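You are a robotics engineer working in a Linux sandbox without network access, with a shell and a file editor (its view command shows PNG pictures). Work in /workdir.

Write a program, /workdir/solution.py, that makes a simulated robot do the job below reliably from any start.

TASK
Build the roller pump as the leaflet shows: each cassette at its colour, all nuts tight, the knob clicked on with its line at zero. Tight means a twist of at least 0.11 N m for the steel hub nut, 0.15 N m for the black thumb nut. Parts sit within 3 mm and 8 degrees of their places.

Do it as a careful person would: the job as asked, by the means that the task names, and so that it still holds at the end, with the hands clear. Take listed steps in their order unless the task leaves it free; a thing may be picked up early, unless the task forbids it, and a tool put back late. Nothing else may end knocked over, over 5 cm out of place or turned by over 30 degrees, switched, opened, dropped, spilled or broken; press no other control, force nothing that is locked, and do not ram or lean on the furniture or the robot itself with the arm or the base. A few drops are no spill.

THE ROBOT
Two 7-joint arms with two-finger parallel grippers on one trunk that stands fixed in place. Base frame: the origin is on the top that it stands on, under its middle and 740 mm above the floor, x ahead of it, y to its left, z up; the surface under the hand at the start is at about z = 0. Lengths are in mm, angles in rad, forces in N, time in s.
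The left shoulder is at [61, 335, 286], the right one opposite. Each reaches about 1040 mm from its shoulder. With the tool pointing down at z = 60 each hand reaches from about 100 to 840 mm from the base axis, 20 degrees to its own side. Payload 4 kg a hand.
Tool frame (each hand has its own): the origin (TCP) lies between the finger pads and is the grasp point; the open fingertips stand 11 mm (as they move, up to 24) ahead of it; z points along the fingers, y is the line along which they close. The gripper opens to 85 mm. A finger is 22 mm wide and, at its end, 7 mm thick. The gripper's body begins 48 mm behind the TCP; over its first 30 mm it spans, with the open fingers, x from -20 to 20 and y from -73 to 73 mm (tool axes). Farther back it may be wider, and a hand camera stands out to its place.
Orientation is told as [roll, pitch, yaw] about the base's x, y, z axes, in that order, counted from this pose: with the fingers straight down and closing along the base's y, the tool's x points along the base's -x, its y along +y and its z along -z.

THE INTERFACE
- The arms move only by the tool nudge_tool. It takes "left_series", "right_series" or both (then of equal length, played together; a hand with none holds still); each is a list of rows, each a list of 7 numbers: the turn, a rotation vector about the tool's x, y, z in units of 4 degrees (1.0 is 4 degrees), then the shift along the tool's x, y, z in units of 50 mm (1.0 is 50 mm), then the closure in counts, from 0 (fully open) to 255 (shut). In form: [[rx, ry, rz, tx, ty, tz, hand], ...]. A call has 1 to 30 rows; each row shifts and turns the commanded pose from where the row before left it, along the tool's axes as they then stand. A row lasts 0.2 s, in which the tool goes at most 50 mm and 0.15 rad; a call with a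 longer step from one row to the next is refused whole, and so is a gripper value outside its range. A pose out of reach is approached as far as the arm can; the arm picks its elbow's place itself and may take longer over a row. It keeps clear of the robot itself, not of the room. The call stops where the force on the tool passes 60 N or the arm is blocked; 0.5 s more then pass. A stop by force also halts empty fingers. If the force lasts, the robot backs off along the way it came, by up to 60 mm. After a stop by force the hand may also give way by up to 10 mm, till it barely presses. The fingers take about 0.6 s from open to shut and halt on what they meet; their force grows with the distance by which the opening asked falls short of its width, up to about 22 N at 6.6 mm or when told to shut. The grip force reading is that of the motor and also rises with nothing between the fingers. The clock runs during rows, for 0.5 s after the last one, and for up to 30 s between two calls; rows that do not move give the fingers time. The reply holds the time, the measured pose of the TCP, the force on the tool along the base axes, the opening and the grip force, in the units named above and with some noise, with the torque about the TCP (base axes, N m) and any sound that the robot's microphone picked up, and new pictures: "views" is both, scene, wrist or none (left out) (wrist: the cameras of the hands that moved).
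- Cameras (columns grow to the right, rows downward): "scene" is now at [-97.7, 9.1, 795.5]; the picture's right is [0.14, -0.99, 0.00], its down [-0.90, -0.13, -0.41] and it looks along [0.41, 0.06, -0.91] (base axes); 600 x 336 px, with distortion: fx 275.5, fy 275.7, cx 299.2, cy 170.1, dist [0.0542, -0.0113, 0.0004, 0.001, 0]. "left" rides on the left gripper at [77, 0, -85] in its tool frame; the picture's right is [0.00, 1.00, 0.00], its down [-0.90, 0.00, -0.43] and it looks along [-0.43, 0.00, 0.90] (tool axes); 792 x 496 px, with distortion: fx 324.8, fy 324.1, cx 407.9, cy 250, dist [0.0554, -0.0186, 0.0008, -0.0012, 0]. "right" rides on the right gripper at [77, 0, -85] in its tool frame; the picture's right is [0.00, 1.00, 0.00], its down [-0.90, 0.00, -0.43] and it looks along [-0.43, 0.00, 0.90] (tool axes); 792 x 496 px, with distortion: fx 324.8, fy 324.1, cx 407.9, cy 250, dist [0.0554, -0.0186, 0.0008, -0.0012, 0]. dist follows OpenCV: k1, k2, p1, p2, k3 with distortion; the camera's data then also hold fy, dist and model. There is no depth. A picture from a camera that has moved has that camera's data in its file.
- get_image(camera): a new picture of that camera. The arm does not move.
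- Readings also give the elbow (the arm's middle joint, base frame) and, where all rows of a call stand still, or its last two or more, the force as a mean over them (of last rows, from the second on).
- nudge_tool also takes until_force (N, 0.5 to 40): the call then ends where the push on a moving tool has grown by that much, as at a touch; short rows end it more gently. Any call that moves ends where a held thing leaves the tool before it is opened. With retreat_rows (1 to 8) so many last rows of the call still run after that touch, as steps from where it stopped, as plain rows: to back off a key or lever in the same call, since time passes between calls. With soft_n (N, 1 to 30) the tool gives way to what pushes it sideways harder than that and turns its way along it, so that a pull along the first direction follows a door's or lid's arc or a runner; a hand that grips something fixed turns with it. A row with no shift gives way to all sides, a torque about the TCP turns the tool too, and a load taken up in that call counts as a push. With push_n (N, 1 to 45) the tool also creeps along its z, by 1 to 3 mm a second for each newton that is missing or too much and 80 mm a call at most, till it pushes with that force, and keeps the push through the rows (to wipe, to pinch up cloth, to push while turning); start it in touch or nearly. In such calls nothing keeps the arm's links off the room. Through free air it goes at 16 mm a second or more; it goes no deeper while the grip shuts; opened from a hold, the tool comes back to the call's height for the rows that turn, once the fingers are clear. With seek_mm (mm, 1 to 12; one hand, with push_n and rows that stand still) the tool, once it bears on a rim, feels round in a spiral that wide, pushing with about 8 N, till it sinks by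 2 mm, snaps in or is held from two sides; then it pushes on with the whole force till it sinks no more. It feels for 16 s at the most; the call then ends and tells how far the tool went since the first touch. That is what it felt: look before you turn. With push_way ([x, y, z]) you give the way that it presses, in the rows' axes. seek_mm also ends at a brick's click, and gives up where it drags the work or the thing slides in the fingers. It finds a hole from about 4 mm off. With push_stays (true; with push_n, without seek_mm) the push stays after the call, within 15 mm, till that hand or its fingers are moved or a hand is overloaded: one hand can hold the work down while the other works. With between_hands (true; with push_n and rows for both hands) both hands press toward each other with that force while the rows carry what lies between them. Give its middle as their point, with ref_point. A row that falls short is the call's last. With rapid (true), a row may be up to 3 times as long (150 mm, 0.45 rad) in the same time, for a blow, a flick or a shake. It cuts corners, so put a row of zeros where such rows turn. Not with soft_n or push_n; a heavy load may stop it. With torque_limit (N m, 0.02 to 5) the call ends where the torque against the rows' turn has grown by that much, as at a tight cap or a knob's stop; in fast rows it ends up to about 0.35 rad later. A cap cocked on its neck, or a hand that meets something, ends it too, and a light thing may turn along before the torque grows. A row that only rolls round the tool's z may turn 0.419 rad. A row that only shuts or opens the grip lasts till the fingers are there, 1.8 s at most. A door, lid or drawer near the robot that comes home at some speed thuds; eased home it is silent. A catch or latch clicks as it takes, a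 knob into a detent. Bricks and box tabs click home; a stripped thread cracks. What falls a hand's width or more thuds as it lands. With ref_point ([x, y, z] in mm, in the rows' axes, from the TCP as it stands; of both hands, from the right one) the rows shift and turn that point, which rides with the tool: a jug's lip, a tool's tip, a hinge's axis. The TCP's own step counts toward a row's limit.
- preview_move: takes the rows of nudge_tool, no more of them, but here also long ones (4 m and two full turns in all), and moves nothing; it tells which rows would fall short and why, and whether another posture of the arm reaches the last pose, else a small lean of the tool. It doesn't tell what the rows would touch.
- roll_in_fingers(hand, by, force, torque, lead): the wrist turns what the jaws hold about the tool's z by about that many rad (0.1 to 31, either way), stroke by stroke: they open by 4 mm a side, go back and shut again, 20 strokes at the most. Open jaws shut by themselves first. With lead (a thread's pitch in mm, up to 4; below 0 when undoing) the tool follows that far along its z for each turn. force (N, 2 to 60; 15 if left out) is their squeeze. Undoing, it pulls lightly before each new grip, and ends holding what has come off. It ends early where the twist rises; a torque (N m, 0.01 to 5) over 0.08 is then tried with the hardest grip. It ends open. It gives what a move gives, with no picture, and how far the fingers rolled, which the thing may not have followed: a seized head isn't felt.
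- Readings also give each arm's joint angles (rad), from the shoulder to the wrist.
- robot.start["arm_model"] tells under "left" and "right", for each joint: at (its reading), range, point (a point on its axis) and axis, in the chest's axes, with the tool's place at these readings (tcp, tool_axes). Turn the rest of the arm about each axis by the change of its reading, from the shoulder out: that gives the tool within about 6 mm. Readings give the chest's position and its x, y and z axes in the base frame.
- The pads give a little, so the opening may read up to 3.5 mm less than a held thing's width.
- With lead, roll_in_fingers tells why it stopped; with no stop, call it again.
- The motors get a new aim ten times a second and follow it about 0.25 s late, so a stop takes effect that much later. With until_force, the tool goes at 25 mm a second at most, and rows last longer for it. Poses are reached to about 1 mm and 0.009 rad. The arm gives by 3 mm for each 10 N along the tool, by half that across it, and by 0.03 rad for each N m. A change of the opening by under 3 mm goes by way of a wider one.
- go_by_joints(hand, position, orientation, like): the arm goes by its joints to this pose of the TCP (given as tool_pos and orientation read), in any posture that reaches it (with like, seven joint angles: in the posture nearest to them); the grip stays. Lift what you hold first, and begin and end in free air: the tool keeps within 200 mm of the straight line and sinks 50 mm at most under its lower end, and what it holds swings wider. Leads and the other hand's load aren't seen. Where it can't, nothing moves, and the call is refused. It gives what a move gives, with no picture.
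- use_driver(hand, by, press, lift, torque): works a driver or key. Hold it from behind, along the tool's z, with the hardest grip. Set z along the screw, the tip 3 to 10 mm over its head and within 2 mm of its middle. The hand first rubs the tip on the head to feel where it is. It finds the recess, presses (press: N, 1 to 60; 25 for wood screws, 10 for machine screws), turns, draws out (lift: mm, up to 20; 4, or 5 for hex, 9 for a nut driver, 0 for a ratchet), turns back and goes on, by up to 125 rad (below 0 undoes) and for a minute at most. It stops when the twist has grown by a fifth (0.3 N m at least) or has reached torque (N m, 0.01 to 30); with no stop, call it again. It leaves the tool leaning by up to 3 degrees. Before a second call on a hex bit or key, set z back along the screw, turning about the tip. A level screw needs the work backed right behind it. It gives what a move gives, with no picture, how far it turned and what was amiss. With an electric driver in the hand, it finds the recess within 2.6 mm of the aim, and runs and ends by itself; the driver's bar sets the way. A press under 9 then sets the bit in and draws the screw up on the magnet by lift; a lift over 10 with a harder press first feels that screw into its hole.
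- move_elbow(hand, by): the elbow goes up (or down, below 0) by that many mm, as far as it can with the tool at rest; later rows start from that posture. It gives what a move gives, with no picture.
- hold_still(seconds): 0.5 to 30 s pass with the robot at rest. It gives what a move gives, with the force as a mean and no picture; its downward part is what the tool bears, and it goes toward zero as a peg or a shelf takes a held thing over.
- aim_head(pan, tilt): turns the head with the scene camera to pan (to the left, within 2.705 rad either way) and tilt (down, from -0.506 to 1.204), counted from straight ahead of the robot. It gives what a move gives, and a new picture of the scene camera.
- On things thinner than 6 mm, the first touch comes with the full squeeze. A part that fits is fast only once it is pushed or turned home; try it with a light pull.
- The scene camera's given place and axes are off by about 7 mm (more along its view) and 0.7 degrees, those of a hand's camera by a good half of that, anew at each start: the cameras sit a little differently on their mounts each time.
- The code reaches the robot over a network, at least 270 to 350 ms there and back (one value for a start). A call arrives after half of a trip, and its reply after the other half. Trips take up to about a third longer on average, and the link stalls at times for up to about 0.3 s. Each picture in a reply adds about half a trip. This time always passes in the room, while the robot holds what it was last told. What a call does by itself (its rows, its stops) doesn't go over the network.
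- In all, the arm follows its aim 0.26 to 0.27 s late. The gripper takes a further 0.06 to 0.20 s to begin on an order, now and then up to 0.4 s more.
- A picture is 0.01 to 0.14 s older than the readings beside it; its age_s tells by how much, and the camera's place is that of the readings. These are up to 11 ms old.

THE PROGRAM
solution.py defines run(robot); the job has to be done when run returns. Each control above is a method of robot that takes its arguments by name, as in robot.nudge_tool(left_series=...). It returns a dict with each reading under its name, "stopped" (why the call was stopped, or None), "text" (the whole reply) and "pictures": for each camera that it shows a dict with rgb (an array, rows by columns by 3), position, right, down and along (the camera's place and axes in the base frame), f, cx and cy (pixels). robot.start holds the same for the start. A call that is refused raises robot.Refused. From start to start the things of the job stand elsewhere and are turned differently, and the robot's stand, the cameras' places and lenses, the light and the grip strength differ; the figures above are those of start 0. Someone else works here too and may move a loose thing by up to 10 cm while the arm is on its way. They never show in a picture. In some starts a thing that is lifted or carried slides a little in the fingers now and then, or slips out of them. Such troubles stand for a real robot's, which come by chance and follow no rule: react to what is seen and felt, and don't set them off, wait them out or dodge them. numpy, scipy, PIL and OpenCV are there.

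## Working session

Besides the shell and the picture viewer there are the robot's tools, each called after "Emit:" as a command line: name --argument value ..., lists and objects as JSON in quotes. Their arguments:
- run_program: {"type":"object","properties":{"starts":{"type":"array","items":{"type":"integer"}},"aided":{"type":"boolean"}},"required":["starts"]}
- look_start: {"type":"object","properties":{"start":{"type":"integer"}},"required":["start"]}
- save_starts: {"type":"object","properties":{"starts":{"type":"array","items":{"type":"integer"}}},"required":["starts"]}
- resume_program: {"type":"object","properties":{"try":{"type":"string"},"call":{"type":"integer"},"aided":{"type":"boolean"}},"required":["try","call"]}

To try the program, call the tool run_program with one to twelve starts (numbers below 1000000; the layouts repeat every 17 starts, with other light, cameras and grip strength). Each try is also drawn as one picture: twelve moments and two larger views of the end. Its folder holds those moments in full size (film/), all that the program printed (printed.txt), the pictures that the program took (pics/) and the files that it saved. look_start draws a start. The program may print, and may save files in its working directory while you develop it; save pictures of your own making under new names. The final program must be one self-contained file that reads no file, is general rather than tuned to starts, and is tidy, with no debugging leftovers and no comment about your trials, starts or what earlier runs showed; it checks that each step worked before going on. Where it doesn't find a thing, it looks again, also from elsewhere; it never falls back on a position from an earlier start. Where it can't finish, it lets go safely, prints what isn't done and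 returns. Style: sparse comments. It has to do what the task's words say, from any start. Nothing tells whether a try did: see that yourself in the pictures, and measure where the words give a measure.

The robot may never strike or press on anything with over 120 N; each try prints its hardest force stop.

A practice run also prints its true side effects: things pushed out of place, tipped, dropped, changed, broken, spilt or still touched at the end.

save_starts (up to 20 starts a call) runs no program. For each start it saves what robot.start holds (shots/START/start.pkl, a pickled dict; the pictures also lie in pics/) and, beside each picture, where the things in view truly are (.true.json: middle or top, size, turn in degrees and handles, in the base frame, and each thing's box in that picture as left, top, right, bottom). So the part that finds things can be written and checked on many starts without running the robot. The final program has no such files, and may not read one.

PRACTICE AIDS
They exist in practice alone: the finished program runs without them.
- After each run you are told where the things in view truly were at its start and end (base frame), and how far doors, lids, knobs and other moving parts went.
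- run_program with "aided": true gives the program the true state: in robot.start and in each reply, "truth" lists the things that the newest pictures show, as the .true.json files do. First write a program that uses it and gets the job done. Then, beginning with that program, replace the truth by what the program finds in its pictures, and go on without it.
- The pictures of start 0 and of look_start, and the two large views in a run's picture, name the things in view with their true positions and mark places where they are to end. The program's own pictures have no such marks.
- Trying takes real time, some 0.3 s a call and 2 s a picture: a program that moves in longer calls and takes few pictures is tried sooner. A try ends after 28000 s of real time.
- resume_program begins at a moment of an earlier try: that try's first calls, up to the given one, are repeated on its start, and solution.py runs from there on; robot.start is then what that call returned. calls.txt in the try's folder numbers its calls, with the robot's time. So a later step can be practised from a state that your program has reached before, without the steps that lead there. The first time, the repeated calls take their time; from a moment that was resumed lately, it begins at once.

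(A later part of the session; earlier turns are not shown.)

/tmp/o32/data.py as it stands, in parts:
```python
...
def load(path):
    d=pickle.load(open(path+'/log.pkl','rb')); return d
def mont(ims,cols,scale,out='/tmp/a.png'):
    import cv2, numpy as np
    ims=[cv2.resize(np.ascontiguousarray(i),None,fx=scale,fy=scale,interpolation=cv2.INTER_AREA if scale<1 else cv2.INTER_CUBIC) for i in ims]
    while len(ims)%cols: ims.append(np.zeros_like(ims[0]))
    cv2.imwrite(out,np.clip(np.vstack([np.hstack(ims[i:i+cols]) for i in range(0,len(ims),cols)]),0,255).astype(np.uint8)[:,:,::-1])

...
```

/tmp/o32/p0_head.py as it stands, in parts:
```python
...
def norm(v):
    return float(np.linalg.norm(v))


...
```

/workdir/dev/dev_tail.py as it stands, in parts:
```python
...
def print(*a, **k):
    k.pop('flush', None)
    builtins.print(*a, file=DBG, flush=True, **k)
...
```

View /workdir/runs/034_start229/film.png

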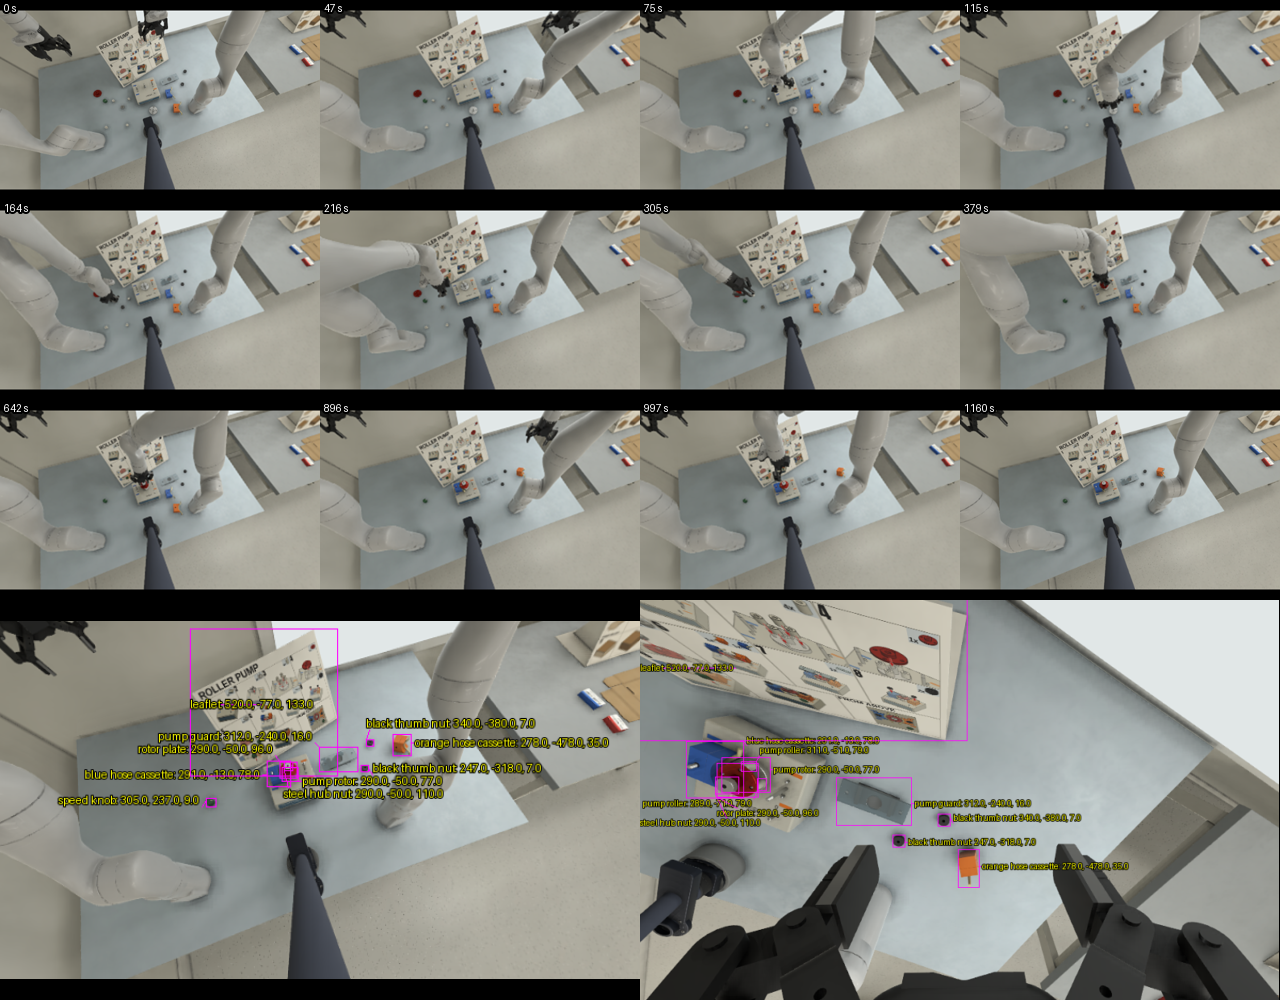

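View /workdir/runs/034_start235/film.png

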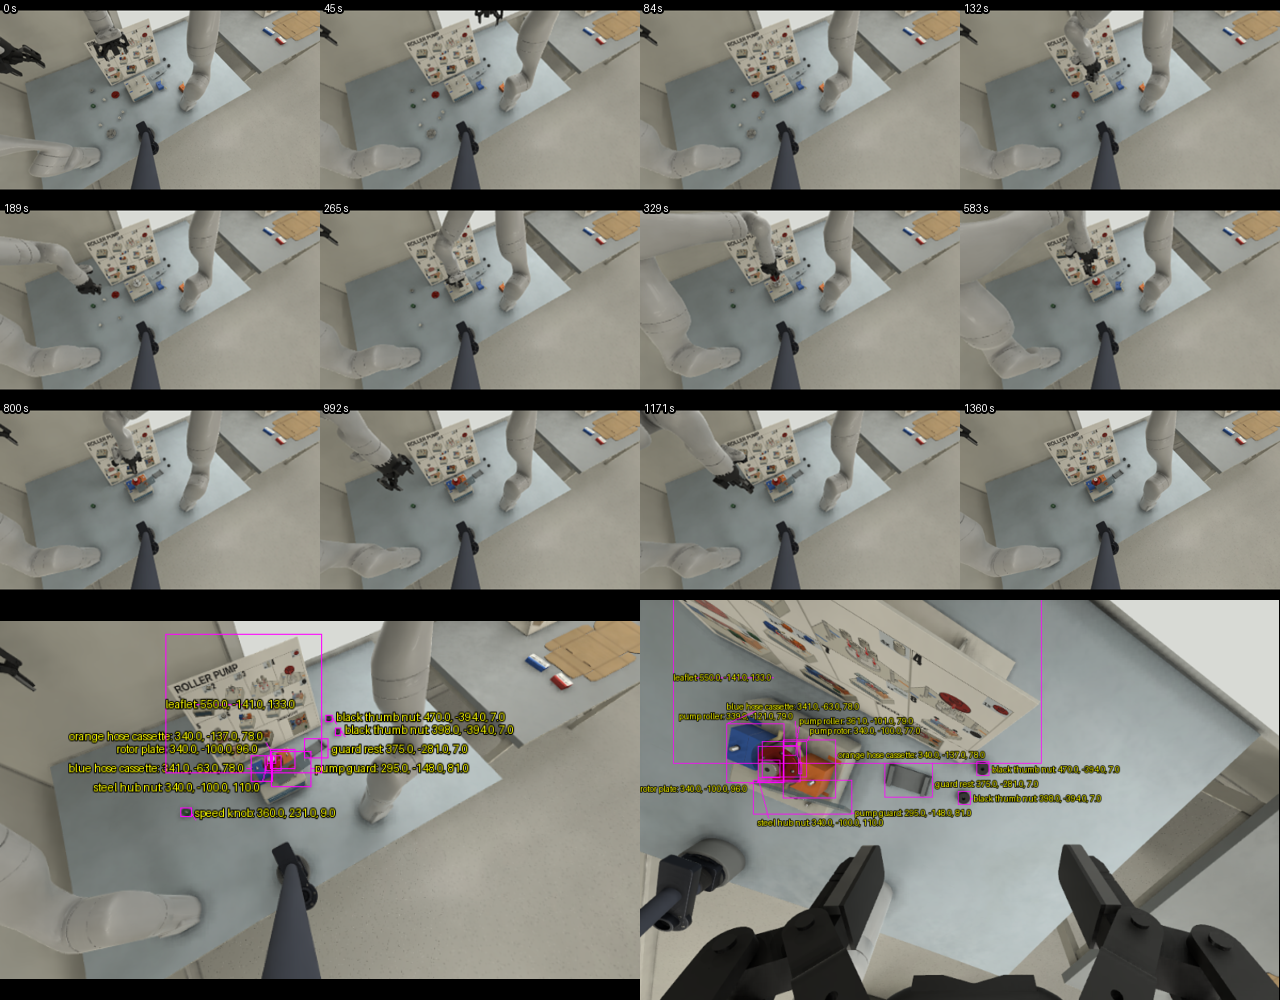

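```bash
cd /workdir/dev
cat e2.py b1.py; ls ../runs/034_start229/pics | tail -30 | tr '\n' ' '; tail -5 ../runs/034_start229/calls.txt; grep -n "left the tool" ../runs/034_start2{29,35}/calls.txt | cut -c1-200
```

```text
import sys,glob,json,numpy as np,cv2
from scipy.spatial.transform import Rotation
T=np.radians(25.5)
CA=np.array([[0,1,0],[-np.cos(T),0,-np.sin(T)],[-np.sin(T),0,np.cos(T)]]).T
def tcp(j):
    R=np.array([j['right'],j['down'],j['along']]).T@CA.T
    return np.array(j['position'])-R@[77,0,-85],R
def pics(d):
    for f in sorted(glob.glob(d+'/pics/*.json')):
        if 'true' in f or 'scene' in f: continue
        j=json.load(open(f)); yield f,j,*tcp(j)
if __name__=='__main__':
    np.set_printoptions(precision=0,suppress=True)
    out=[]
    for f,j,p,R in pics(sys.argv[1]):
        n=int(f.split('/')[-1][:3])
        if int(sys.argv[2])<=n<=int(sys.argv[3]):
            out.append('%s%s %d,%d,%d l%d'%(n,f.split('_')[-1][0],*p,np.degrees(np.arccos(min(1,-R[2,2])))))
    print(' | '.join(out))
import sys,cv2,numpy as np
from data import *
G={'dbg':lambda *a:None}
exec(src('p0_head.py','p1_vision.py','p2_parts.py','p3_arm.py','p4_search.py','p5_plan.py'),G)
globals().update(G)
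def runviews(run):
    L,S=log(run); P=pics(L); s=S[0][1]
    cams={}
    for h,(e,bi,c) in zip(('left','right'),s['cams']):
        cam=Camera(); cam.mount=Pose(*e); cam.biases=list(bi)*8; cam.bias=turn(np.mean(bi,0)); cams[h]=cam
    return {n:View(r,h,cams[h]) for n,(h,r) in P.items()},L,S
if __name__=='__main__':
    V,L,S=runviews(sys.argv[1]); pt=[float(a) for a in sys.argv[3].split(',')]
    ns=[int(a) for a in sys.argv[2].split(',')]
    ims=[]
    for n in ns:
        k=min(m for m in V if m>=n)
        im=crop(V[k],pt,float(sys.argv[4]) if len(sys.argv)>4 else 25,300)[0].clip(0,255).astype(np.uint8); cv2.putText(im,str(k),(5,20),0,0.7,(255,0,0),2); ims.append(im)
    print(sorted(V))
    mont(ims,4,1)
442_right.json 442_right.png 444_right.json 444_right.png 446_right.json 446_right.png 448_right.json 448_right.png 450_right.json 450_right.png 452_right.json 452_right.png 457_right.json 457_right.png 459_right.json 459_right.png 461_right.json 461_right.png 464_right.json 464_right.png 469_right.json 469_right.png 471_right.json 471_right.png 473_right.json 473_right.png 475_right.json 475_right.png 477_right.json 477_right.png 428 1152.4 s nudge_tool
429 1154.2 s nudge_tool
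430 1156.5 s move_elbow
431 1157.9 s nudge_tool
432 1159.8 s move_elbow
```

```bash
cd /workdir/dev; export OMP_NUM_THREADS=1 OPENBLAS_NUM_THREADS=1; cat > g2.py <<'E'
"""Crops round a point from a try's pics folder (no log needed)."""
import sys,glob,json,numpy as np,cv2
from data import mont
def proj(j,P):
    R=np.array([j['right'],j['down'],j['along']]); c=R@(np.array(P,float)-j['position'])
    if c[2]<20: return None,None
    uv=cv2.projectPoints(c[None],np.zeros(3),np.zeros(3),np.array([[j.get('f',j.get('fx')),0,j['cx']],[0,j.get('fy',j.get('f')),j['cy']],[0,0,1.]]),np.array(j['dist']))[0][0,0]
    return uv,c[2]
d,a,b=sys.argv[1],int(sys.argv[2]),int(sys.argv[3]); P=[float(x) for x in sys.argv[4].split(',')]; half=float(sys.argv[5]); n=int(sys.argv[6]) if len(sys.argv)>6 else 8
c=[]
for f in sorted(glob.glob(d+'/pics/*.json')):
    k=int(f.split('/')[-1][:3])
    if 'true' in f or 'scene' in f or not a<=k<=b: continue
    j=json.load(open(f)); uv,z=proj(j,P)
    if uv is not None and 40<uv[0]<750 and 20<uv[1]<400: c.append((z,k,f,uv,j))
c.sort(key=lambda x:x[0]); ims=[]; seen=[]
for z,k,f,uv,j in c:
    if any(np.linalg.norm(np.subtract(j['position'],s))<25 for s in seen): continue
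    seen.append(j['position'])
    im=cv2.imread(f[:-5]+'.png')[:,:,::-1]; s=320/(2*half*j.get('f',j.get('fx'))/z)
    im=cv2.warpAffine(np.ascontiguousarray(im),np.array([[s,0,160-s*uv[0]],[0,s,160-s*uv[1]]]),(320,320),flags=cv2.INTER_CUBIC)
    cv2.putText(im,str(k),(5,20),0,0.7,(255,0,0),2); ims.append(im); print(k,np.round(j['position']))
    if len(ims)==n: break
mont(ims,4,1,sys.argv[7] if len(sys.argv)>7 else '/tmp/a.png')
E
python e2.py ../runs/034_start229 290 480; python g2.py ../runs/034_start229 345 480 278,-478,30 70 8 /tmp/a.png; python e2.py ../runs/034_start235 300 400;  python g2.py ../runs/034_start235 345 520 295,-148,81 95 8 /tmp/b.png
```

```text
290l 202,-188,138 l0 | 292l 207,-190,66 l0 | 295l 205,-190,33 l0 | 298l 290,0,170 l0 | 303l 289,0,145 l0 | 309l 289,0,186 l0 | 312r 110,-134,121 l35 | 314r 97,-175,62 l35 | 318r 92,-192,36 l36 | 326r 299,-502,248 l0 | 328r 281,-472,131 l0 | 332r 282,-470,129 l0 | 334r 336,-534,109 l36 | 341l 470,256,314 l0 | 343l 244,66,315 l0 | 345l 381,326,315 l0 | 349r 453,-401,311 l0 | 351r 287,-555,314 l0 | 353r 373,-276,314 l0 | 355r 243,-66,316 l0 | 357r 255,-50,249 l0 | 360r 258,-79,248 l0 | 364r 226,-54,248 l0 | 366r 289,-50,234 l0 | 368r 289,-50,234 l0 | 371r 298,-32,237 l0 | 373r 299,-33,237 l0 | 375r 454,-400,312 l0 | 377r 272,-482,144 l0 | 379r 272,-483,144 l0 | 381r 339,-532,108 l36 | 383r 309,-504,58 l35 | 389r 326,-517,248 l0 | 391r 282,-455,147 l0 | 393r 282,-455,142 l0 | 396r 228,-519,109 l36 | 401r 251,-514,119 l26 | 407l 472,254,315 l0 | 410l 243,67,316 l0 | 412l 376,330,314 l0 | 416r 454,-399,313 l0 | 418r 285,-556,314 l0 | 420r 375,-274,314 l0 | 422r 245,-69,310 l0 | 424r 257,-52,249 l0 | 426r 259,-79,250 l0 | 428r 229,-58,248 l0 | 430r 289,-50,232 l0 | 433r 289,-50,235 l0 | 435r 300,-32,236 l0 | 437r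 298,-33,237 l0 | 439r 305,-47,197 l0 | 442r 304,-47,199 l0 | 444r 453,-399,314 l0 | 446r 271,-484,144 l0 | 448r 273,-483,144 l0 | 450r 330,-514,116 l27 | 452r 303,-499,68 l27 | 457r 319,-511,249 l0 | 459r 283,-455,145 l0 | 461r 285,-456,144 l0 | 464r 215,-527,97 l45 | 469r 229,-543,249 l0 | 471r 199,-540,248 l0 | 473r 288,-468,145 l0 | 475r 288,-470,144 l0 | 477r 286,-471,139 l0
383 [ 372. -598.   82.]
452 [ 364. -588.  109.]
464 [ 211. -530.  212.]
401 [ 175. -590.  160.]
396 [ 142. -591.  132.]
475 [ 221. -509.  229.]
459 [ 350. -494.  231.]
450 [ 401. -595.  158.]
303r 302,-484,61 l35 | 310r 303,-475,139 l0 | 312r 303,-475,64 l0 | 317r 303,-475,33 l0 | 320r 338,-152,170 l0 | 325r 339,-151,145 l0 | 330r 340,-151,184 l0 | 332r 374,-281,135 l0 | 334r 375,-282,47 l0 | 338r 374,-282,30 l0 | 345r 358,-100,248 l0 | 347r 366,-265,72 l0 | 349r 364,-267,72 l0 | 352l 165,-266,91 l39 | 355r 353,-128,250 l0 | 358r 330,-96,247 l0 | 360r 339,-101,235 l0 | 362r 340,-100,233 l0 | 365r 298,-148,179 l0 | 367r 296,-147,180 l0 | 369r 314,-48,168 l0 | 371r 315,-48,169 l0 | 373r 454,-399,314 l0 | 375r 684,-501,100 l40 | 377r 684,-567,207 l19 | 379r 683,-548,101 l40 | 382r 683,-614,208 l19 | 384r 288,-557,314 l0 | 386r 373,-275,315 l0 | 388r 243,-66,313 l0 | 391l 473,255,316 l0 | 393l 241,67,315 l0 | 395l 380,328,313 l0 | 398l 311,116,315 l0 | 400l 311,115,314 l0
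456 [ 412. -114.  244.]
461 [ 336. -115.  264.]
371 [382. -88. 254.]
367 [258. -81. 265.]
365 [ 365. -110.  264.]
463 [363.  -9. 264.]
369 [352.  19. 253.]
362 [273. -62. 319.]
```

View /tmp/a.png

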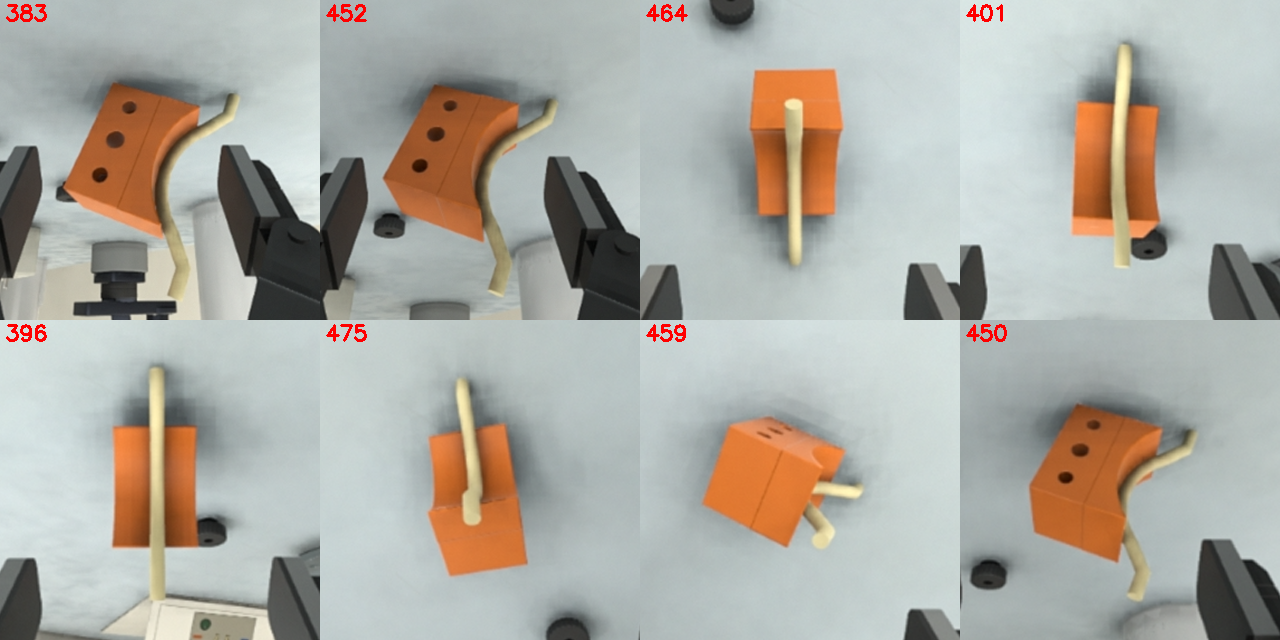

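View /tmp/b.png

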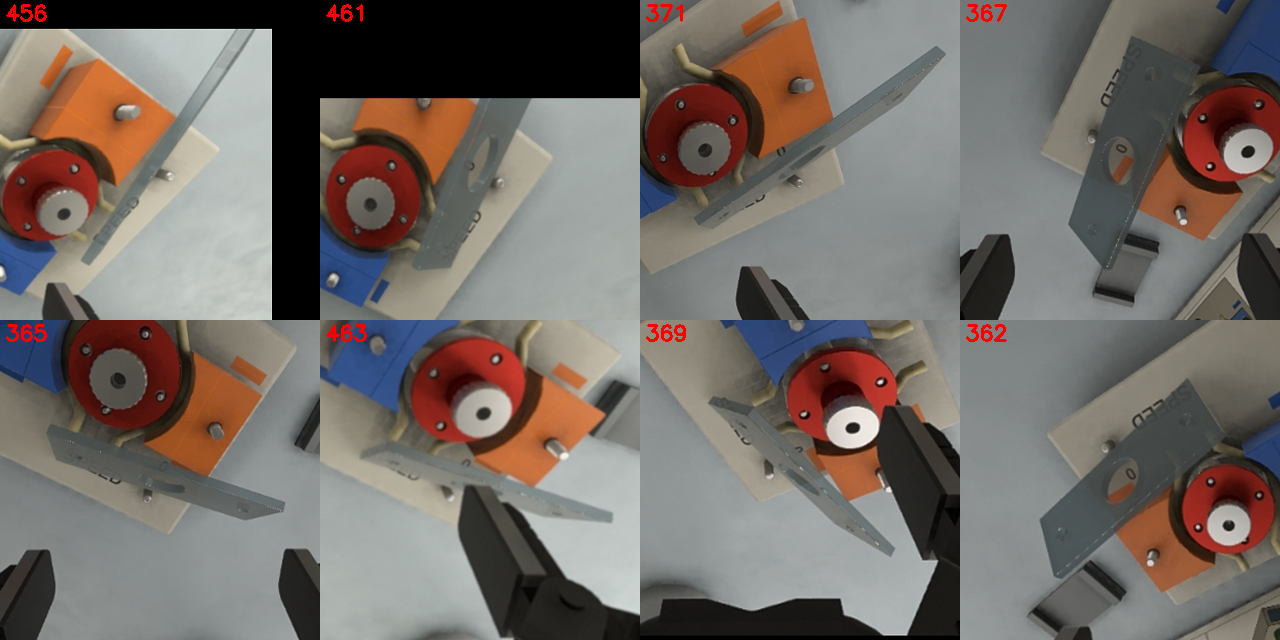

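```bash
cd /workdir/dev; sed -n 1,107p p1_vision.py; sed -n 157,263p p1_vision.py
```

```text
# ---------------------------------------------------------------- pictures

def tool_pose(reply, hand):
    angles = reply[hand + '_orientation']
    return Pose(reply[hand + '_tool_pos'], Rotation.from_euler('xyz', angles).as_matrix() @ FLIP)


def camera_mount(error):
    return Pose(CAM_AT + error[:3], CAM_AXES @ turn(error[3:]))


class Camera:
    """A hand camera: its pose in the tool frame, and the bias of its reported axes."""

    def __init__(self):
        self.mount = camera_mount(np.zeros(6))
        self.biases, self.bias = [], np.eye(3)


class View:
    def __init__(self, reply, hand, camera):
        pic = reply['pictures'][hand]
        self.camera, self.width = camera, reply[hand + '_width']
        self.rgb = pic['rgb'].astype(np.float32)
        self.lens = np.array([[pic['f'], 0, pic['cx']], [0, pic['fy'], pic['cy']], [0, 0, 1.0]])
        self.dist = np.array(pic['dist'], float)
        self.read = tool_pose(reply, hand)
        told = np.array([pic['right'], pic['down'], pic['along']]).T
        self.told = Rotation.from_matrix(told @ CAM_AXES.T).as_matrix()
        if len(camera.biases) < 8:
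            camera.biases.append(turn_of(self.read.axes @ self.told.T))
            camera.bias = turn(np.mean(camera.biases, 0))
        self.clear = self.beside_gripper()

    @property
    def tool(self):
        # The camera's reported axes are finer than the tool's orientation reading.
        return Pose(self.read.pos, self.camera.bias @ self.told)

    @property
    def eye(self):
        return self.tool * self.camera.mount

    def pixels(self, q):
        depth = np.maximum(q[..., 2], 1e-3)
        x, y = np.clip(q[..., 0] / depth, -1.6, 1.6), np.clip(q[..., 1] / depth, -1.2, 1.2)
        k1, k2, p1, p2, k3 = self.dist
        r2 = x * x + y * y
        k = 1 + r2 * (k1 + r2 * (k2 + r2 * k3))
        u = x * k + 2 * p1 * x * y + p2 * (r2 + 2 * x * x)
        v = y * k + p1 * (r2 + 2 * y * y) + 2 * p2 * x * y
        return np.stack([u, v], -1) * self.lens.diagonal()[:2] + self.lens[:2, 2]

    def project(self, points):
        return self.pixels(self.eye.into(points))

    def on_level(self, uv, z):
        flat = cv2.undistortPoints(np.array(uv, float).reshape(-1, 1, 2), self.lens, self.dist)[:, 0]
        eye = self.eye
        rays = np.c_[flat, np.ones(len(flat))] @ eye.axes.T
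        return eye.pos + rays * ((z - eye.pos[2]) / np.minimum(rays[:, 2], -1e-3))[:, None]

    def sample(self, uv, image=None):
        image = self.rgb if image is None else image
        grid = np.atleast_3d(uv.reshape(-1, 1, 2) if uv.ndim < 3 else uv).astype(np.float32)
        found = cv2.remap(image, grid, None, cv2.INTER_LINEAR) if grid.size else np.zeros(0)
        return found.reshape(uv.shape[:-1] + image.shape[2:])

    def cover(self, mask, uv):
        hull = cv2.convexHull(np.round(uv).astype(np.int32))
        cv2.fillConvexPoly(mask, hull, 0)

    def beside_gripper(self):
        """1 where the picture shows the room, 0 on the gripper and at the border."""
        mask = np.zeros(self.rgb.shape[:2], np.float32)
        mask[2:-2, 2:-2] = 1
        mount = self.camera.mount
        for box in gripper_boxes(self.width)[:9]:
            self.cover(mask, self.pixels(mount.into(box[:3] + CORNERS * box[3:6])))
        return mask

    def shows(self, points, screens):
        inside = self.sample(self.project(points), self.clear) > 0.99
        inside[inside] = ~hidden(self.eye.pos, points[inside], screens)
        return inside

    @cached_property
    def tint(self):
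        """Log lightness, red over green and blue over green, against the table round about."""
        r, g, b = cv2.split(np.log(cv2.GaussianBlur(self.rgb, (0, 0), 0.8) + 10))
        tint = cv2.merge([(r + g + b) / 3, r - g, b - g])
        small, clear = tint[::4, ::4], self.clear[::4, ::4] > 0
        bluish = small[..., 2] - small[..., 1]
        low, high = np.percentile(bluish[clear], [70, 90])
        table = np.median(small[clear & (bluish >= low) & (bluish <= high)], 0)
        ground = table
        for spread in ([0.6, 0.03, 0.03], [0.15, 0.02, 0.02]):
            weight = (clear * likeness(small, ground, spread))[..., None].astype(np.float32)
            total, count = (np.atleast_3d(cv2.GaussianBlur(a, (0, 0), 10)) for a in (weight * small, weight))
            ground = (total + 0.01 * table) / (count + 0.01)
        return tint - cv2.resize(ground, tint.shape[1::-1])

    @cached_property
    def ridges(self):
        """The edges' direction as a vector of twice the angle, of length 1 where they are sharp."""
        image = np.log(cv2.GaussianBlur(self.rgb, (0, 0), 0.6) + 25)
# An outline is a table with a row for each sample of an edge: point, outward normal,
# tangent, and the change of colour expected along the normal (zero for any).
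ANY = np.zeros(3)
LIGHTER = np.ones(3) / np.sqrt(3)


def edge_rows(points, normals, tangents, change):
    return np.hstack([points, *(np.broadcast_to(v, points.shape) for v in (normals, tangents, change))])


def circle(x, y, z, radius, change=ANY, span=(0, TAU), gap=1.5):
    count = max(12, int(radius * (span[1] - span[0]) / gap))
    a = span[0] + (np.arange(count) + 0.5) / count * (span[1] - span[0])
    out = np.c_[np.cos(a), np.sin(a), 0 * a]
    return edge_rows([x, y, z] + radius * out, out, np.cross(UP, out), change)


def line(a, b, change=ANY, gap=1.5):
    """The outward side is on the right, seen from above."""
    a, b = np.array(a, float), np.array(b, float)
    along = (b - a) / norm(b - a)
    t = np.linspace(1.2, norm(b - a) - 1.2, max(2, int(norm(b - a) / gap)))
    return edge_rows(a + t[:, None] * along, np.cross(along, UP), along, change)


def rectangle(x, y, z, half_x, half_y, change=ANY, gap=1.5):
    c = [(x + i * half_x, y + j * half_y, z) for i, j in ((-1, -1), (1, -1), (1, 1), (-1, 1))]
    return np.vstack([line(c[k], c[(k + 1) % 4], change, gap) for k in range(4)])


def flanks(x, y, low, high, radius, eye, change=ANY, gap=1.5):
    """The two sides of an upright cylinder as they show from eye."""
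    to_eye = np.array([eye[0] - x, eye[1] - y, 0])
    away = max(norm(to_eye), radius + 0.1)
    z = np.arange(low, high, gap)[:, None] * UP
    sides = [about_z(s * np.arccos(radius / away)) @ to_eye / away for s in (-1, 1)]
    return np.vstack([edge_rows([x, y, 0] + radius * out + z, out, UP, change) for out in sides])


def edge_pixels(view, pose, outline):
    """Pixels and pixel normals of an outline whose pose is given in the camera's frame."""
    q = pose.out(outline[:, :3])
    uv = view.pixels(q)
    along = view.pixels(q + 0.2 * outline[:, 6:9] @ pose.axes.T) - uv
    out = view.pixels(q + 0.2 * outline[:, 3:6] @ pose.axes.T) - uv
    normal = along[:, ::-1] * [1, -1] / np.maximum(np.linalg.norm(along, axis=1, keepdims=True), 1e-9)
    return uv, normal * np.where((normal * out).sum(1, keepdims=True) < 0, -1, 1)


def edge_strength(view, uv, normal, change, offsets):
    """Relative step of colour across each edge sample, at these offsets in pixels."""
    along = normal[:, ::-1] * [1, -1]
    spots = uv[:, None] + normal[:, None] * offsets[None, :, None]
    inner, outer = (sum(view.sample(spots + (s * normal + t * along)[:, None]) for t in (-0.7, 0.7)) / 2
                    for s in (-0.9, 0.9))
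    step = (outer - inner) / ((outer + inner).mean(-1, keepdims=True) / 2 + 25)
    signed = np.maximum((step * change[:, None]).sum(-1), 0)
    return np.where(change.any(1)[:, None], signed, np.linalg.norm(step, axis=-1))


def find_edges(view, uv, normal, change, reach):
    """Offset in pixels to the best edge near each sample, and its weight."""
    offsets = np.arange(-reach - 0.5, reach + 0.75, 0.5)
    strength = cv2.GaussianBlur(edge_strength(view, uv, normal, change, offsets), (5, 1), 1.0)
    left, mid, right = strength[:, :-2], strength[:, 1:-1], strength[:, 2:]
    peaks = np.where((mid >= left) & (mid > right), mid, 0)
    best = (peaks * np.exp(-0.5 * (offsets[1:-1] / reach) ** 2)).argmax(1)
    l, m, r, height = (a[np.arange(len(uv)), best] for a in (left, mid, right, peaks))
    offset = offsets[best + 1] + 0.25 * np.clip((r - l) / np.maximum(2 * m - l - r, 1e-6), -1, 1)
    return offset, np.clip((height - 0.02) / 0.10, 0, 1)


def fit_outline(views, outline_from, pose_in, start, spread, reaches, first=None):
    """Fits parameters so that an outline lies on the edges in the views.

    pose_in(x, view) is the outline's pose in the camera's frame; spread says how far
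    each parameter is likely to be from its start, and first is a better guess if there
    is one. Returns them and the share of the outline in view that lies on an edge.
    """
    start, spread = np.array(start, float), np.array(spread, float)
    x, share = start.copy() if first is None else first, 0.0
    for reach in reaches:
        rows, misses, weights = [], [], []
        for view in views:
            pose = pose_in(x, view)
            outline = outline_from(pose.inverse().pos)
            outline = outline[view.sample(view.pixels(pose.out(outline[:, :3])), view.clear) > 0.99]
            if len(outline) < 4:
                continue
            uv, normal = edge_pixels(view, pose, outline)
            offset, weight = find_edges(view, uv, normal, outline[:, 9:], reach)
            moved = [view.pixels(pose_in(x + d, view).out(outline[:, :3])) for d in np.diag(spread * 1e-3)]
            rows.append(np.stack([((m - uv) * normal).sum(1) * 1e3 for m in moved], 1))
            misses.append(offset)
            weights.append(weight)
        if not rows:
            return x, 0.0
        jac, miss, weight = np.vstack(rows), np.concatenate(misses), np.concatenate(weights)
        step = np.zeros(len(x))
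        for scale in np.geomspace(reach, max(0.35, reach / 6), 6):
            w = weight / (1 + ((miss - jac @ step) / scale) ** 2) ** 2
            step = np.linalg.solve(jac.T @ (jac * w[:, None]) + np.eye(len(x)),
                                   jac.T @ (w * miss) - (x - start) / spread)
        x = x + step * spread
        share = float(np.mean((np.abs(miss - jac @ step) < 0.9) * np.minimum(1, 2 * weight)))
    return x, share
```

```bash
cd /workdir/dev; sed -n 1,198p p2_parts.py; python - <<'E'
import pickle,collections
C=pickle.load(open('cases.pkl','rb'))
print(C[0].keys(), len(C[0]['views']))
print({k:v for k,v in C[0].items() if k not in('views','snap')})
E
```

```text
# ---------------------------------------------------------------- parts
# A part's origin is the middle of its underside; a cassette's lies under its stud hole.
# The drive's origin is on its deck at the centre shaft, with x toward the dial's zero.

DECK = 60.2
STUD_Y = 54.0
POST_TOP = 48.6
KNOB_AT = (-66.0, -48.0)
MARKS = [(x, y) for x in (-36.37, 32.63) for y in (61.6, -61.6)]
PINS = 21.2 * np.array([(1, 0), (0, 1), (-1, 0), (0, -1)])
SLOPE = turn([0, np.radians(29.5), 0]) @ UP
CASSETTE_PLAN = [(-28.5, -26), (12, -26), (12, 26), (-28.5, 26)]


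def steps(low, high, gap):
    return np.linspace(low, high, int(np.ceil((high - low) / gap)) + 1)


def column(x, y, radius, low, high, gap=6.0):
    rings = [(z, radius) for z in steps(low, high, gap)] + [(high, r) for r in np.arange(radius - gap, 0, -gap)]
    return np.vstack([circle(x, y, z, r, gap=gap)[:, :3] for z, r in rings])


def block(xs, ys, zs, gap=6.0):
    grid = np.stack(np.meshgrid(*(steps(*span, gap) for span in (xs, ys, zs)), indexing='ij'), -1)
    shell = np.ones(grid.shape[:3], bool)
    shell[1:-1, 1:-1, 1:-1] = False
    return grid[shell]


def facing(outline, eye):
    return outline[((eye - outline[:, :3]) * outline[:, 3:6]).sum(1) > 0]


def rotor_outline(eye):
    pins = [flanks(x, y, 11, 29, 2.42, eye, gap=1.0) for x, y in PINS]
    return np.vstack([circle(0, 0, 8, 28.05, gap=2.5), circle(0, 0, 27.5, 7.5, gap=0.8),
                      circle(0, 0, 27.5, 4.3, LIGHTER, gap=0.7), *pins])


def roller_outline(eye):
    return np.vstack([circle(0, 0, 17.8, 7.4, gap=0.6), circle(0, 0, 17.2, 2.8, LIGHTER, gap=0.8),
                      flanks(0, 0, 8, 16, 7.4, eye)])


def held_roller_outline(eye):
    return np.vstack([roller_outline(eye), facing(circle(0, 0, 0.2, 7.4, gap=0.5), eye)])


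def filled_rotor_outline(eye, filled):
    """The rotor on its shaft, with rollers on some of its pins."""
    edges = [circle(0, 0, 27.5, 7.5, gap=1.2)]
    for (x, y), roller in zip(PINS, filled):
        edges.append(flanks(x, y, 27.5 if roller else 11, 29.5, 2.42, eye, gap=0.7))
        if roller:
            edges.append(circle(x, y, 26.6, 7.4, gap=1.0))
    return np.vstack(edges)


def plate_outline(eye):
    holes = [circle(x, y, 4.0, 2.9, gap=0.7) for x, y in PINS]
    return np.vstack([circle(0, 0, 4, 28.05), circle(0, 0, 13.8, 11.05), circle(0, 0, 13.9, 4.35, gap=1.0), *holes])


def nut_outline(eye):
    return np.vstack([circle(0, 0, 13.7, 11.95, gap=0.8), circle(0, 0, 14, 3.2, LIGHTER, gap=0.6)])


def knob_outline(eye):
    return np.vstack([circle(0, 0, 17.7, 12, gap=0.9), rectangle(6.5, 0, 18, 5.2, 1.0, -LIGHTER, gap=0.5)])


def cassette_outline(eye):
    top, foot = (np.vstack([line((*a, z), (*b, z)) for a, b in zip(CASSETTE_PLAN, CASSETTE_PLAN[1:])]) for z in (36, 0))
    return np.vstack([top, facing(foot, eye), circle(-54, 0, 36, 35.5, span=(-0.72, 0.72)),
                      circle(0, 0, 36, 3.7, LIGHTER, gap=0.6)])


def guard_outline(eye):
    """Of a clear sheet, the edges that bound it in the picture."""
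    def rim(z):
        holes = [circle(x, 0, z, r) * [1, 1, 1, -1, -1, -1, 1, 1, 1, 1, 1, 1] for x, r in
                 ((0, 15), (-STUD_Y, 4), (STUD_Y, 4))]
        return np.vstack([rectangle(0, 0, z, 68, 25), *holes])
    top, foot = rim(6), rim(0)
    near = ((eye - top[:, :3]) * top[:, 3:6]).sum(1) > 0
    return np.vstack([top[~near], foot[near]])


def turned_solid(cylinders, *marks):
    """The outline, from any side, of upright cylinders (x, y, radius, low, high) with marks on their ends."""
    rims = np.vstack([*marks, *(circle(x, y, z, r, gap=0.5 + r / 20) for x, y, r, *ends in cylinders for z in ends)])

    def outline(eye):
        edges = np.vstack([rims, *(flanks(x, y, low + 0.5, high, r, eye, gap=1.0) for x, y, r, low, high in cylinders)])
        rays, shown = edges[:, :3] - eye + 1e-9, np.ones(len(edges), bool)
        for x, y, radius, low, high in cylinders:
            ends = np.sort(([low + 0.2, high - 0.2] - eye[2]) / rays[:, 2:], axis=1)
            nearest = -rays[:, :2] @ (eye[:2] - [x, y]) / (rays[:, :2] ** 2).sum(1)
            t = np.clip(nearest, ends[:, 0], np.minimum(ends[:, 1], 1))
            passing = np.linalg.norm(eye[:2] - [x, y] + t[:, None] * rays[:, :2], axis=1)
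            shown &= (ends[:, 0] > 1) | (passing > radius - 0.2)
        return edges[shown]
    return outline


def bores(radius, *heights, places=((0, 0),)):
    return np.vstack([circle(x, y, z, radius, gap=0.65) for x, y in places for z in heights])


CASSETTE_EDGES = np.vstack([
    *(line((*a, z), (*b, z)) for a, b in zip(CASSETTE_PLAN, CASSETTE_PLAN[1:]) for z in (0, 36)),
    *(circle(-54, 0, z, 35.5, span=(-0.72, 0.72)) for z in (0, 36)),
    *(edge_rows(np.linspace((*c, 1), (*c, 35), 24), [*np.sign(c), 0], UP, ANY) for c in CASSETTE_PLAN),
    bores(3.7, 0, 36), bores(3, 0, places=((0, -16), (0, 16)))])


def cassette_solid(eye):
    boxes = [(Pose([-3.3, 0, 18]), [15, 25.7, 17.7]), *((Pose([-22, y, 18]), [5, 2, 17.7]) for y in (-23.7, 23.7))]
    return CASSETTE_EDGES[~hidden(eye, CASSETTE_EDGES[:, :3], boxes)]


MARK_OUTLINE = np.vstack([rectangle(x, y, 0, 3.6, 10.7, [1, 0, 0] if y > 0 else [0, 0, 1], 1.0) for x, y in MARKS])


# Tint against the table; its spread; height, radius and added half length of the face that shows it;
# the least match of the outline that counts as the part.
LOOKS = {'blue cassette': ([-0.45, -0.3, 0.44], [0.35, 0.2, 0.17], (30, 24, 0), 0.52),
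         'orange cassette': ([-0.4, 0.58, -0.6], [0.35, 0.18, 0.24], (30, 24, 0), 0.52),
         'plate': ([-1.0, 1.1, -0.2], [0.45, 0.35, 0.15], (4, 25, 0), 0.45),
         'guard': ([-0.36, -0.025, 0.0], [0.18, 0.035, 0.03], (6, 25, 45), 0.45),
         'rotor': ([-0.1, 0.055, -0.05], [0.4, 0.035, 0.035], (8, 25, 0), 0.27),
         'knob': ([-0.67, -0.26, -0.27], [0.25, 0.1, 0.1], (18, 11, 0), 0.42),
         'thumb nut': ([-0.9, 0.04, -0.03], [0.25, 0.07, 0.07], (14, 11, 0), 0.48),
         'roller': ([0.2, 0.065, -0.07], [0.18, 0.04, 0.04], (16, 6.5, 0), 0.42),
         'hub nut': ([0.0, 0.06, -0.06], [0.4, 0.035, 0.035], (14, 11, 0), 0.36)}


ENDS, ACROSS, AROUND = (0, np.pi), (np.pi / 2, -np.pi / 2), np.radians(np.arange(0, 360, 15))
NOTHING = np.zeros((0, 3))


class Grip:
    """Jaws across width at x, their tips this high over the part's underside, at these turns."""

    def __init__(self, width, tips, turns=AROUND, x=0.0):
        self.width, self.tips, self.turns, self.x = width, tips, turns, x

    def tool(self, turned, lean=0.0):
        """The tool's pose in the part's frame."""
        axes = attitude(turned) @ turn([0, lean, 0])
        height = self.tips + 7 * np.cos(lean) + 11 * abs(np.sin(lean))
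        return Pose([self.x, 0, height], axes).backed(tip_reach(self.width) - 7)

    def flush(self, turned, lean, body):
        """A low, leaning pose in which the pads end short of the part's far side."""
        tool = self.tool(turned, lean).raised(1.5 - self.tips)
        ahead = np.sign(lean) * attitude(turned)[:, 0]
        corner = tool.out([11 * np.sign(lean), 0, tip_reach(self.width)])
        return Pose(tool.pos - np.clip(corner @ ahead - (body @ ahead).max() + 2, 0, 7) * ahead, tool.axes)


class Shape:
    """What a part looks like and takes up as it rests on a level surface.

    outline serves to place it, solid to tell how it lies; period is the turn after
    which it looks the same, 0 for a round one.
    """
    yaws = [0.0]

    def __init__(self, upright, outline, solid, body, period):
        self.upright, self.outline, self.solid, self.body, self.period = upright, outline, solid, body, period
        self.height, self.middle = body[:, 2].max(), (body.min(0) + body.max(0)) / 2
        self.radius = np.linalg.norm(body[:, :2], axis=1).max()
        self.top = outline(1e4 * UP)[::6, :3]

    def landing(self, turned, about=(0, -1, 0)):
        """Its pose on the table once it has been turned by that much about a level axis."""
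        axes = turn(np.multiply(turned, about))
        return Pose(-(self.body @ axes[2]).min() * UP, axes)


class Kind(Shape):
    """A part that stands upright; waist is the width and the span of height at which it is widest."""

    def __init__(self, name, outline, solid, body, period, grips, waist, tipped, rest=0.0):
        super().__init__(self, outline, solid, body, period)
        self.name, self.grips, self.waist, self.rest = name, grips, waist, rest
        self.colour, self.spread, (self.face_z, self.face_radius, self.face_length), self.sure = LOOKS[name]
        self.face = circle(0, 0, self.face_z, (0.8 if self.face_length else 0.55) * self.face_radius)[:, :3]
        self.lies = [self, *(Lie(self, *way) for way in tipped)]

    def coloured(self, tint):
        """How well a tint fits the part, in the light or in some thing's shade."""
        lit, shaded = (likeness(tint + [shade, 0, 0], self.colour, self.spread) for shade in (0, 0.4))
        return np.maximum(lit, 0.5 * shaded)

dict_keys(['start', 'kind', 'truth', 'views', 'snap']) 1
{'start': '0', 'kind': 'plate', 'truth': {'name': 'rotor plate', 'centre': [478.0, 395.0, 7.0], 'size': [56.0, 56.0, 14.0], 'yaw': 59.0, 'tilt': 0, 'foot_top_z': [0.0, 14.0]}}
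```

```bash
cd /workdir/dev; python - <<'E'
import pickle,collections
C=pickle.load(open('cases.pkl','rb'))
D=collections.defaultdict(list)
for i,c in enumerate(C):
    t=c['truth']
    D[c['kind']].append((t['tilt'],int(t['foot_top_z'][0]),int(t['foot_top_z'][1]),len(c['views']),i) if t else None)
for k,v in D.items(): print(k,sorted(x for x in v if x))
E
grep -h "truth (" ../runs/0{15,16,17,24,27,29,30,32}*/dbg.txt | sed 's/.*truth (\[[^,]*, [^,]*, //' | sort | uniq -c | sort -k1nr | head -40; cat x6.py | head -80; grep -n "rest" p4_search.py p5_plan.py p6_job.py | cut -c1-150
```

```text
plate [(0, 0, 14, 1, 0), (0, 0, 14, 1, 9), (0, 0, 14, 1, 14), (0, 0, 14, 1, 15), (0, 0, 14, 1, 36), (0, 0, 14, 1, 46), (0, 0, 14, 1, 53), (0, 0, 14, 1, 55), (0, 0, 14, 1, 56), (0, 0, 14, 1, 62), (0, 0, 14, 1, 90), (0, 0, 14, 1, 97), (0, 60, 74, 3, 21), (0, 60, 74, 3, 43), (0, 60, 74, 3, 81), (0, 60, 74, 3, 100), (180, 0, 14, 3, 27), (180, 0, 14, 3, 68), (180, 0, 14, 3, 113), (180, 0, 14, 3, 122)]
hub nut [(0, 0, 14, 1, 1), (0, 0, 14, 1, 16), (0, 0, 14, 1, 57), (0, 0, 14, 1, 71), (0, 0, 14, 1, 123), (0, 60, 74, 3, 114), (90, -3, 27, 3, 82), (90, 56, 89, 3, 102), (168, 0, 19, 1, 63), (180, 0, 14, 2, 22), (180, 0, 14, 3, 10), (180, 0, 14, 3, 28), (180, 0, 14, 3, 37), (180, 0, 14, 3, 47), (180, 0, 14, 3, 76), (180, 0, 14, 3, 91), (180, 0, 14, 3, 129)]
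knob [(0, 0, 18, 1, 2), (0, 0, 18, 1, 17), (0, 0, 18, 1, 23), (0, 0, 18, 1, 29), (0, 0, 18, 1, 48), (0, 0, 18, 1, 58), (0, 0, 18, 1, 64), (0, 0, 18, 1, 69), (0, 0, 18, 1, 72), (0, 0, 18, 1, 77), (0, 0, 18, 1, 79), (0, 0, 18, 1, 83), (0, 0, 18, 1, 92), (0, 0, 18, 1, 98), (0, 0, 18, 1, 103), (0, 0, 18, 1, 109), (0, 0, 18, 1, 115), (0, 0, 18, 1, 120), (0, 0, 18, 1, 121), (0, 60, 78, 3, 101), (90, -5, 31, 3, 124), (90, -4, 30, 3, 33), (90, -2, 28, 3, 88), (90, -2, 29, 3, 11), (90, -1, 27, 2, 38), (180, 0, 18, 2, 54), (180, 0, 18, 3, 26)]
thumb nut [(0, 0, 14, 1, 12), (0, 0, 14, 1, 30), (0, 0, 14, 1, 65), (0, 0, 14, 1, 70), (0, 0, 14, 1, 73), (0, 0, 14, 1, 110), (0, 0, 14, 1, 125), (42, -6, 26, 1, 84), (42, -6, 26, 3, 24), (90, -3, 27, 3, 78), (90, -1, 26, 3, 44), (180, 0, 14, 1, 49), (180, 0, 14, 2, 39), (180, 0, 14, 3, 3), (180, 0, 14, 3, 34), (180, 0, 14, 3, 80), (180, 0, 14, 3, 93), (180, 0, 14, 3, 99), (180, 0, 14, 3, 104), (180, 0, 14, 3, 130), (180, 0, 14, 3, 131)]
rotor [(0, 0, 32, 1, 4), (0, 0, 32, 1, 13), (0, 0, 32, 1, 18), (0, 0, 32, 1, 25), (0, 0, 32, 1, 31), (0, 0, 32, 1, 35), (0, 0, 32, 1, 40), (0, 0, 32, 1, 45), (0, 0, 32, 1, 59), (0, 0, 32, 1, 66), (0, 0, 32, 1, 85), (0, 0, 32, 1, 89), (0, 0, 32, 1, 105), (0, 0, 32, 1, 111), (0, 0, 32, 1, 116), (0, 0, 32, 1, 126), (101, -10, 61, 3, 94), (116, -21, 65, 3, 74)]
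blue cassette [(0, 0, 36, 1, 50), (0, 0, 36, 1, 60), (0, 0, 36, 1, 67), (0, 0, 36, 1, 106), (0, 0, 36, 1, 117), (90, 0, 58, 3, 5), (174, -2, 45, 3, 19), (180, 0, 36, 3, 112)]
orange cassette [(0, 0, 36, 1, 6)]
guard [(0, 13, 19, 3, 75), (0, 13, 19, 3, 86), (0, 13, 19, 3, 95), (0, 13, 19, 3, 107), (0, 13, 19, 3, 118), (14, 0, 27, 3, 7), (16, 0, 20, 3, 51), (20, 0, 23, 3, 127), (22, 0, 25, 3, 41)]
roller [(0, 0, 18, 1, 8), (0, 0, 18, 1, 32), (0, 0, 18, 1, 52), (0, 0, 18, 1, 61), (0, 0, 18, 1, 87), (0, 0, 18, 1, 108), (0, 0, 18, 1, 119), (0, 0, 18, 1, 128), (90, -3, 17, 2, 96), (90, -3, 17, 3, 42), (90, -2, 17, 3, 20)]
     43 9.0], 0)
     38 13.0], 90)
     26 7.0], 0)
     25 7.0], 180)
     13 9.0], 180)
     11 7.0], 90)
      7 16.0], 0)
      7 29.0], 90)
      4 18.0], 180)
      4 22.0], 116)
      2 12.0], 90)
      2 16.0], 180)
      2 18.0], 0)
      2 3.0], 0)
      1 11.0], 20)
      1 14.0], 14)
      1 14.0], 147)
      1 5.0], 4)


def true_state(arm, kind, near):
    c = [x for x in arm.reply.get('truth') or [] if KIND_OF.get(x['name']) is kind]
    c.sort(key=lambda x: norm(np.subtract(x['centre'][:2], near[:2])))
    return c and (c[0]['centre'], c[0]['tilt'])


def experiment(robot):
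    job = Job(robot)
    job.persist(job.survey)
    bench = job.bench
    rng = np.random.default_rng(int(robot.start['right_tool_pos'][0] * 10))
    checkpoint(job, 'surveyed')
    order = [ROLLER, HUB_NUT, KNOB, PLATE, THUMB_NUT, ROTOR, BLUE, GUARD]
    k0 = int(rng.integers(8))
    result = []
    inspect = job.inspect

    def told(guess):
        inspect(guess)
        dbg('   truth', true_state(job.last_arm, guess.kind.upright, guess.pose.pos))
    job.inspect = told

    def mend():
        for _ in range(8):
            if bench.missing():
                job.find_missing(3)
                if bench.missing(): raise Stuck('not found')
            odd = [p for p in bench.loose if p.kind not in KINDS or (p.kind is GUARD and not bench.mountings(p))]
            if not odd: return
            if not any(chain(map(job.bring_out, odd + bench.beside(odd[0])), map(job.slide_out, odd))): raise Trouble('no hand can')
        raise Stuck('rounds')

    def step():
        for arm in job.arms:
            if arm.load: job.set_down(arm)
        mend()

    for kind in (order * 3)[k0:]:
        if STATE['t'] > 560: break
        ways = best_first(g for p in bench.loose if p.kind is kind for g in bench.mountings(p)[:1])
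        if not ways: continue
        grasp, t0 = ways[0], STATE['t']
        arm = grasp.arm
        try:
            job.pick(grasp)
            if kind is not GUARD:
                held = Grasp(0, arm, Part(kind, arm.pose * arm.load.pose), arm.load.width, arm.load.pose.inverse())
                spot = next(bench.free_places(held)).pos
                high = rng.uniform(70, 130)
                for yaw in rng.permutation(AROUND):
                    goal = Pose(spot + high * UP, attitude(yaw) @ turn([0, 1.35, 0]))
                    if (clearance(goal, 85, bench.obstacles(arm)) > 15 and arm.spare_reach(goal) > 20
                            and abs(arm.twist(goal) - np.pi) < 2.2 and bench.route(arm, goal)[1] < 1):
                        job.go(arm, goal)
                        break
            else:
                arm.move(Pose(arm.pose.out([rng.uniform(-40, 40), rng.uniform(-35, 35), 0]), arm.pose.axes))
            arm.jaws(arm.width + 14)
            arm.load = None
            job.get_clear(arm)
            dbg('DROPPED', kind.name, arm.pose.pos)
        except Trouble as e:
            dbg('trouble in setup', e)
            job.get_clear(arm)
        n0, t1 = STATE['calls'], STATE['t']
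        try:
            job.persist(step)
            result.append('%s %.0fs' % (kind.name, STATE['t'] - t1))
            checkpoint(job, 'mended %d' % len(result))
        except Stuck as e:
            result.append('%s STUCK %s' % (kind.name, e))
            break
    say(result)
    job.withdraw()
p4_search.py:107:        for tint, weight in self.tints(kind.face_z + kind.rest):
p4_search.py:175:        guess = Pose(spot + kind.rest * UP)
p4_search.py:184:    """Poses of a sheet that lies on the table, on its rest, or aslant between the two."""
p4_search.py:186:    for start in [Pose([0, 0, 0]), Pose(kind.rest * UP), *slants]:
p4_search.py:189:            on_rest = found.pos[2] - pose.pos[2] > kind.rest / 2
p4_search.py:190:            found = Pose.level(*found.pos[:2], pose.pos[2] + kind.rest * on_rest, found.yaw)
p4_search.py:204:        poses = [Pose.level(*spot, yaw).raised(kind.rest / 2) for yaw in np.arange(0, lie.period or 0.01, step)]
p4_search.py:205:        pose = match(views, lie.solid, poses, screens, shifts)[1].raised(-kind.rest / 2)
p4_search.py:206:        fits = (fit_leaning(views, kind, pose, screens) if kind.rest
p5_plan.py:44:        self.table = self.drive = self.leaflet = self.rest = None
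p5_plan.py:76:        """Takes note of a part; if all of its kind were accounted for, the nearest is the one that has moved."""
p5_plan.py:81:        if part.kind is GUARD and abs(part.pose.pos[2] - GUARD.rest) < 0.1:
p5_plan.py:82:            if not self.rest or norm(part.pose.pos - self.rest.pos) > 35:
p5_plan.py:83:                self.rest = part.pose.raised(-GUARD.rest)
p5_plan.py:133:        fixed = [(self.drive, DRIVE_BODY), (self.rest, REST_BODY),
p5_plan.py:287:        """Poses in which a part held so can be set down, the nearest first."""
p5_plan.py:304:        """Free places from which the part could be mounted or turned over, the nearest first."""
p6_job.py:270:        nearest = grasp.tool.into(part.kind.body)[:, 2].min()
p6_job.py:271:        arm.move(grasp.goal.backed(tip_reach(grasp.width) - nearest + 9))
p6_job.py:289:        """Puts the load at a place, or at the nearest free one, and takes note of how it lies then."""
p6_job.py:403:        """Brings the load to rest just over its post; gives the tool's pose with the load seated."""
```

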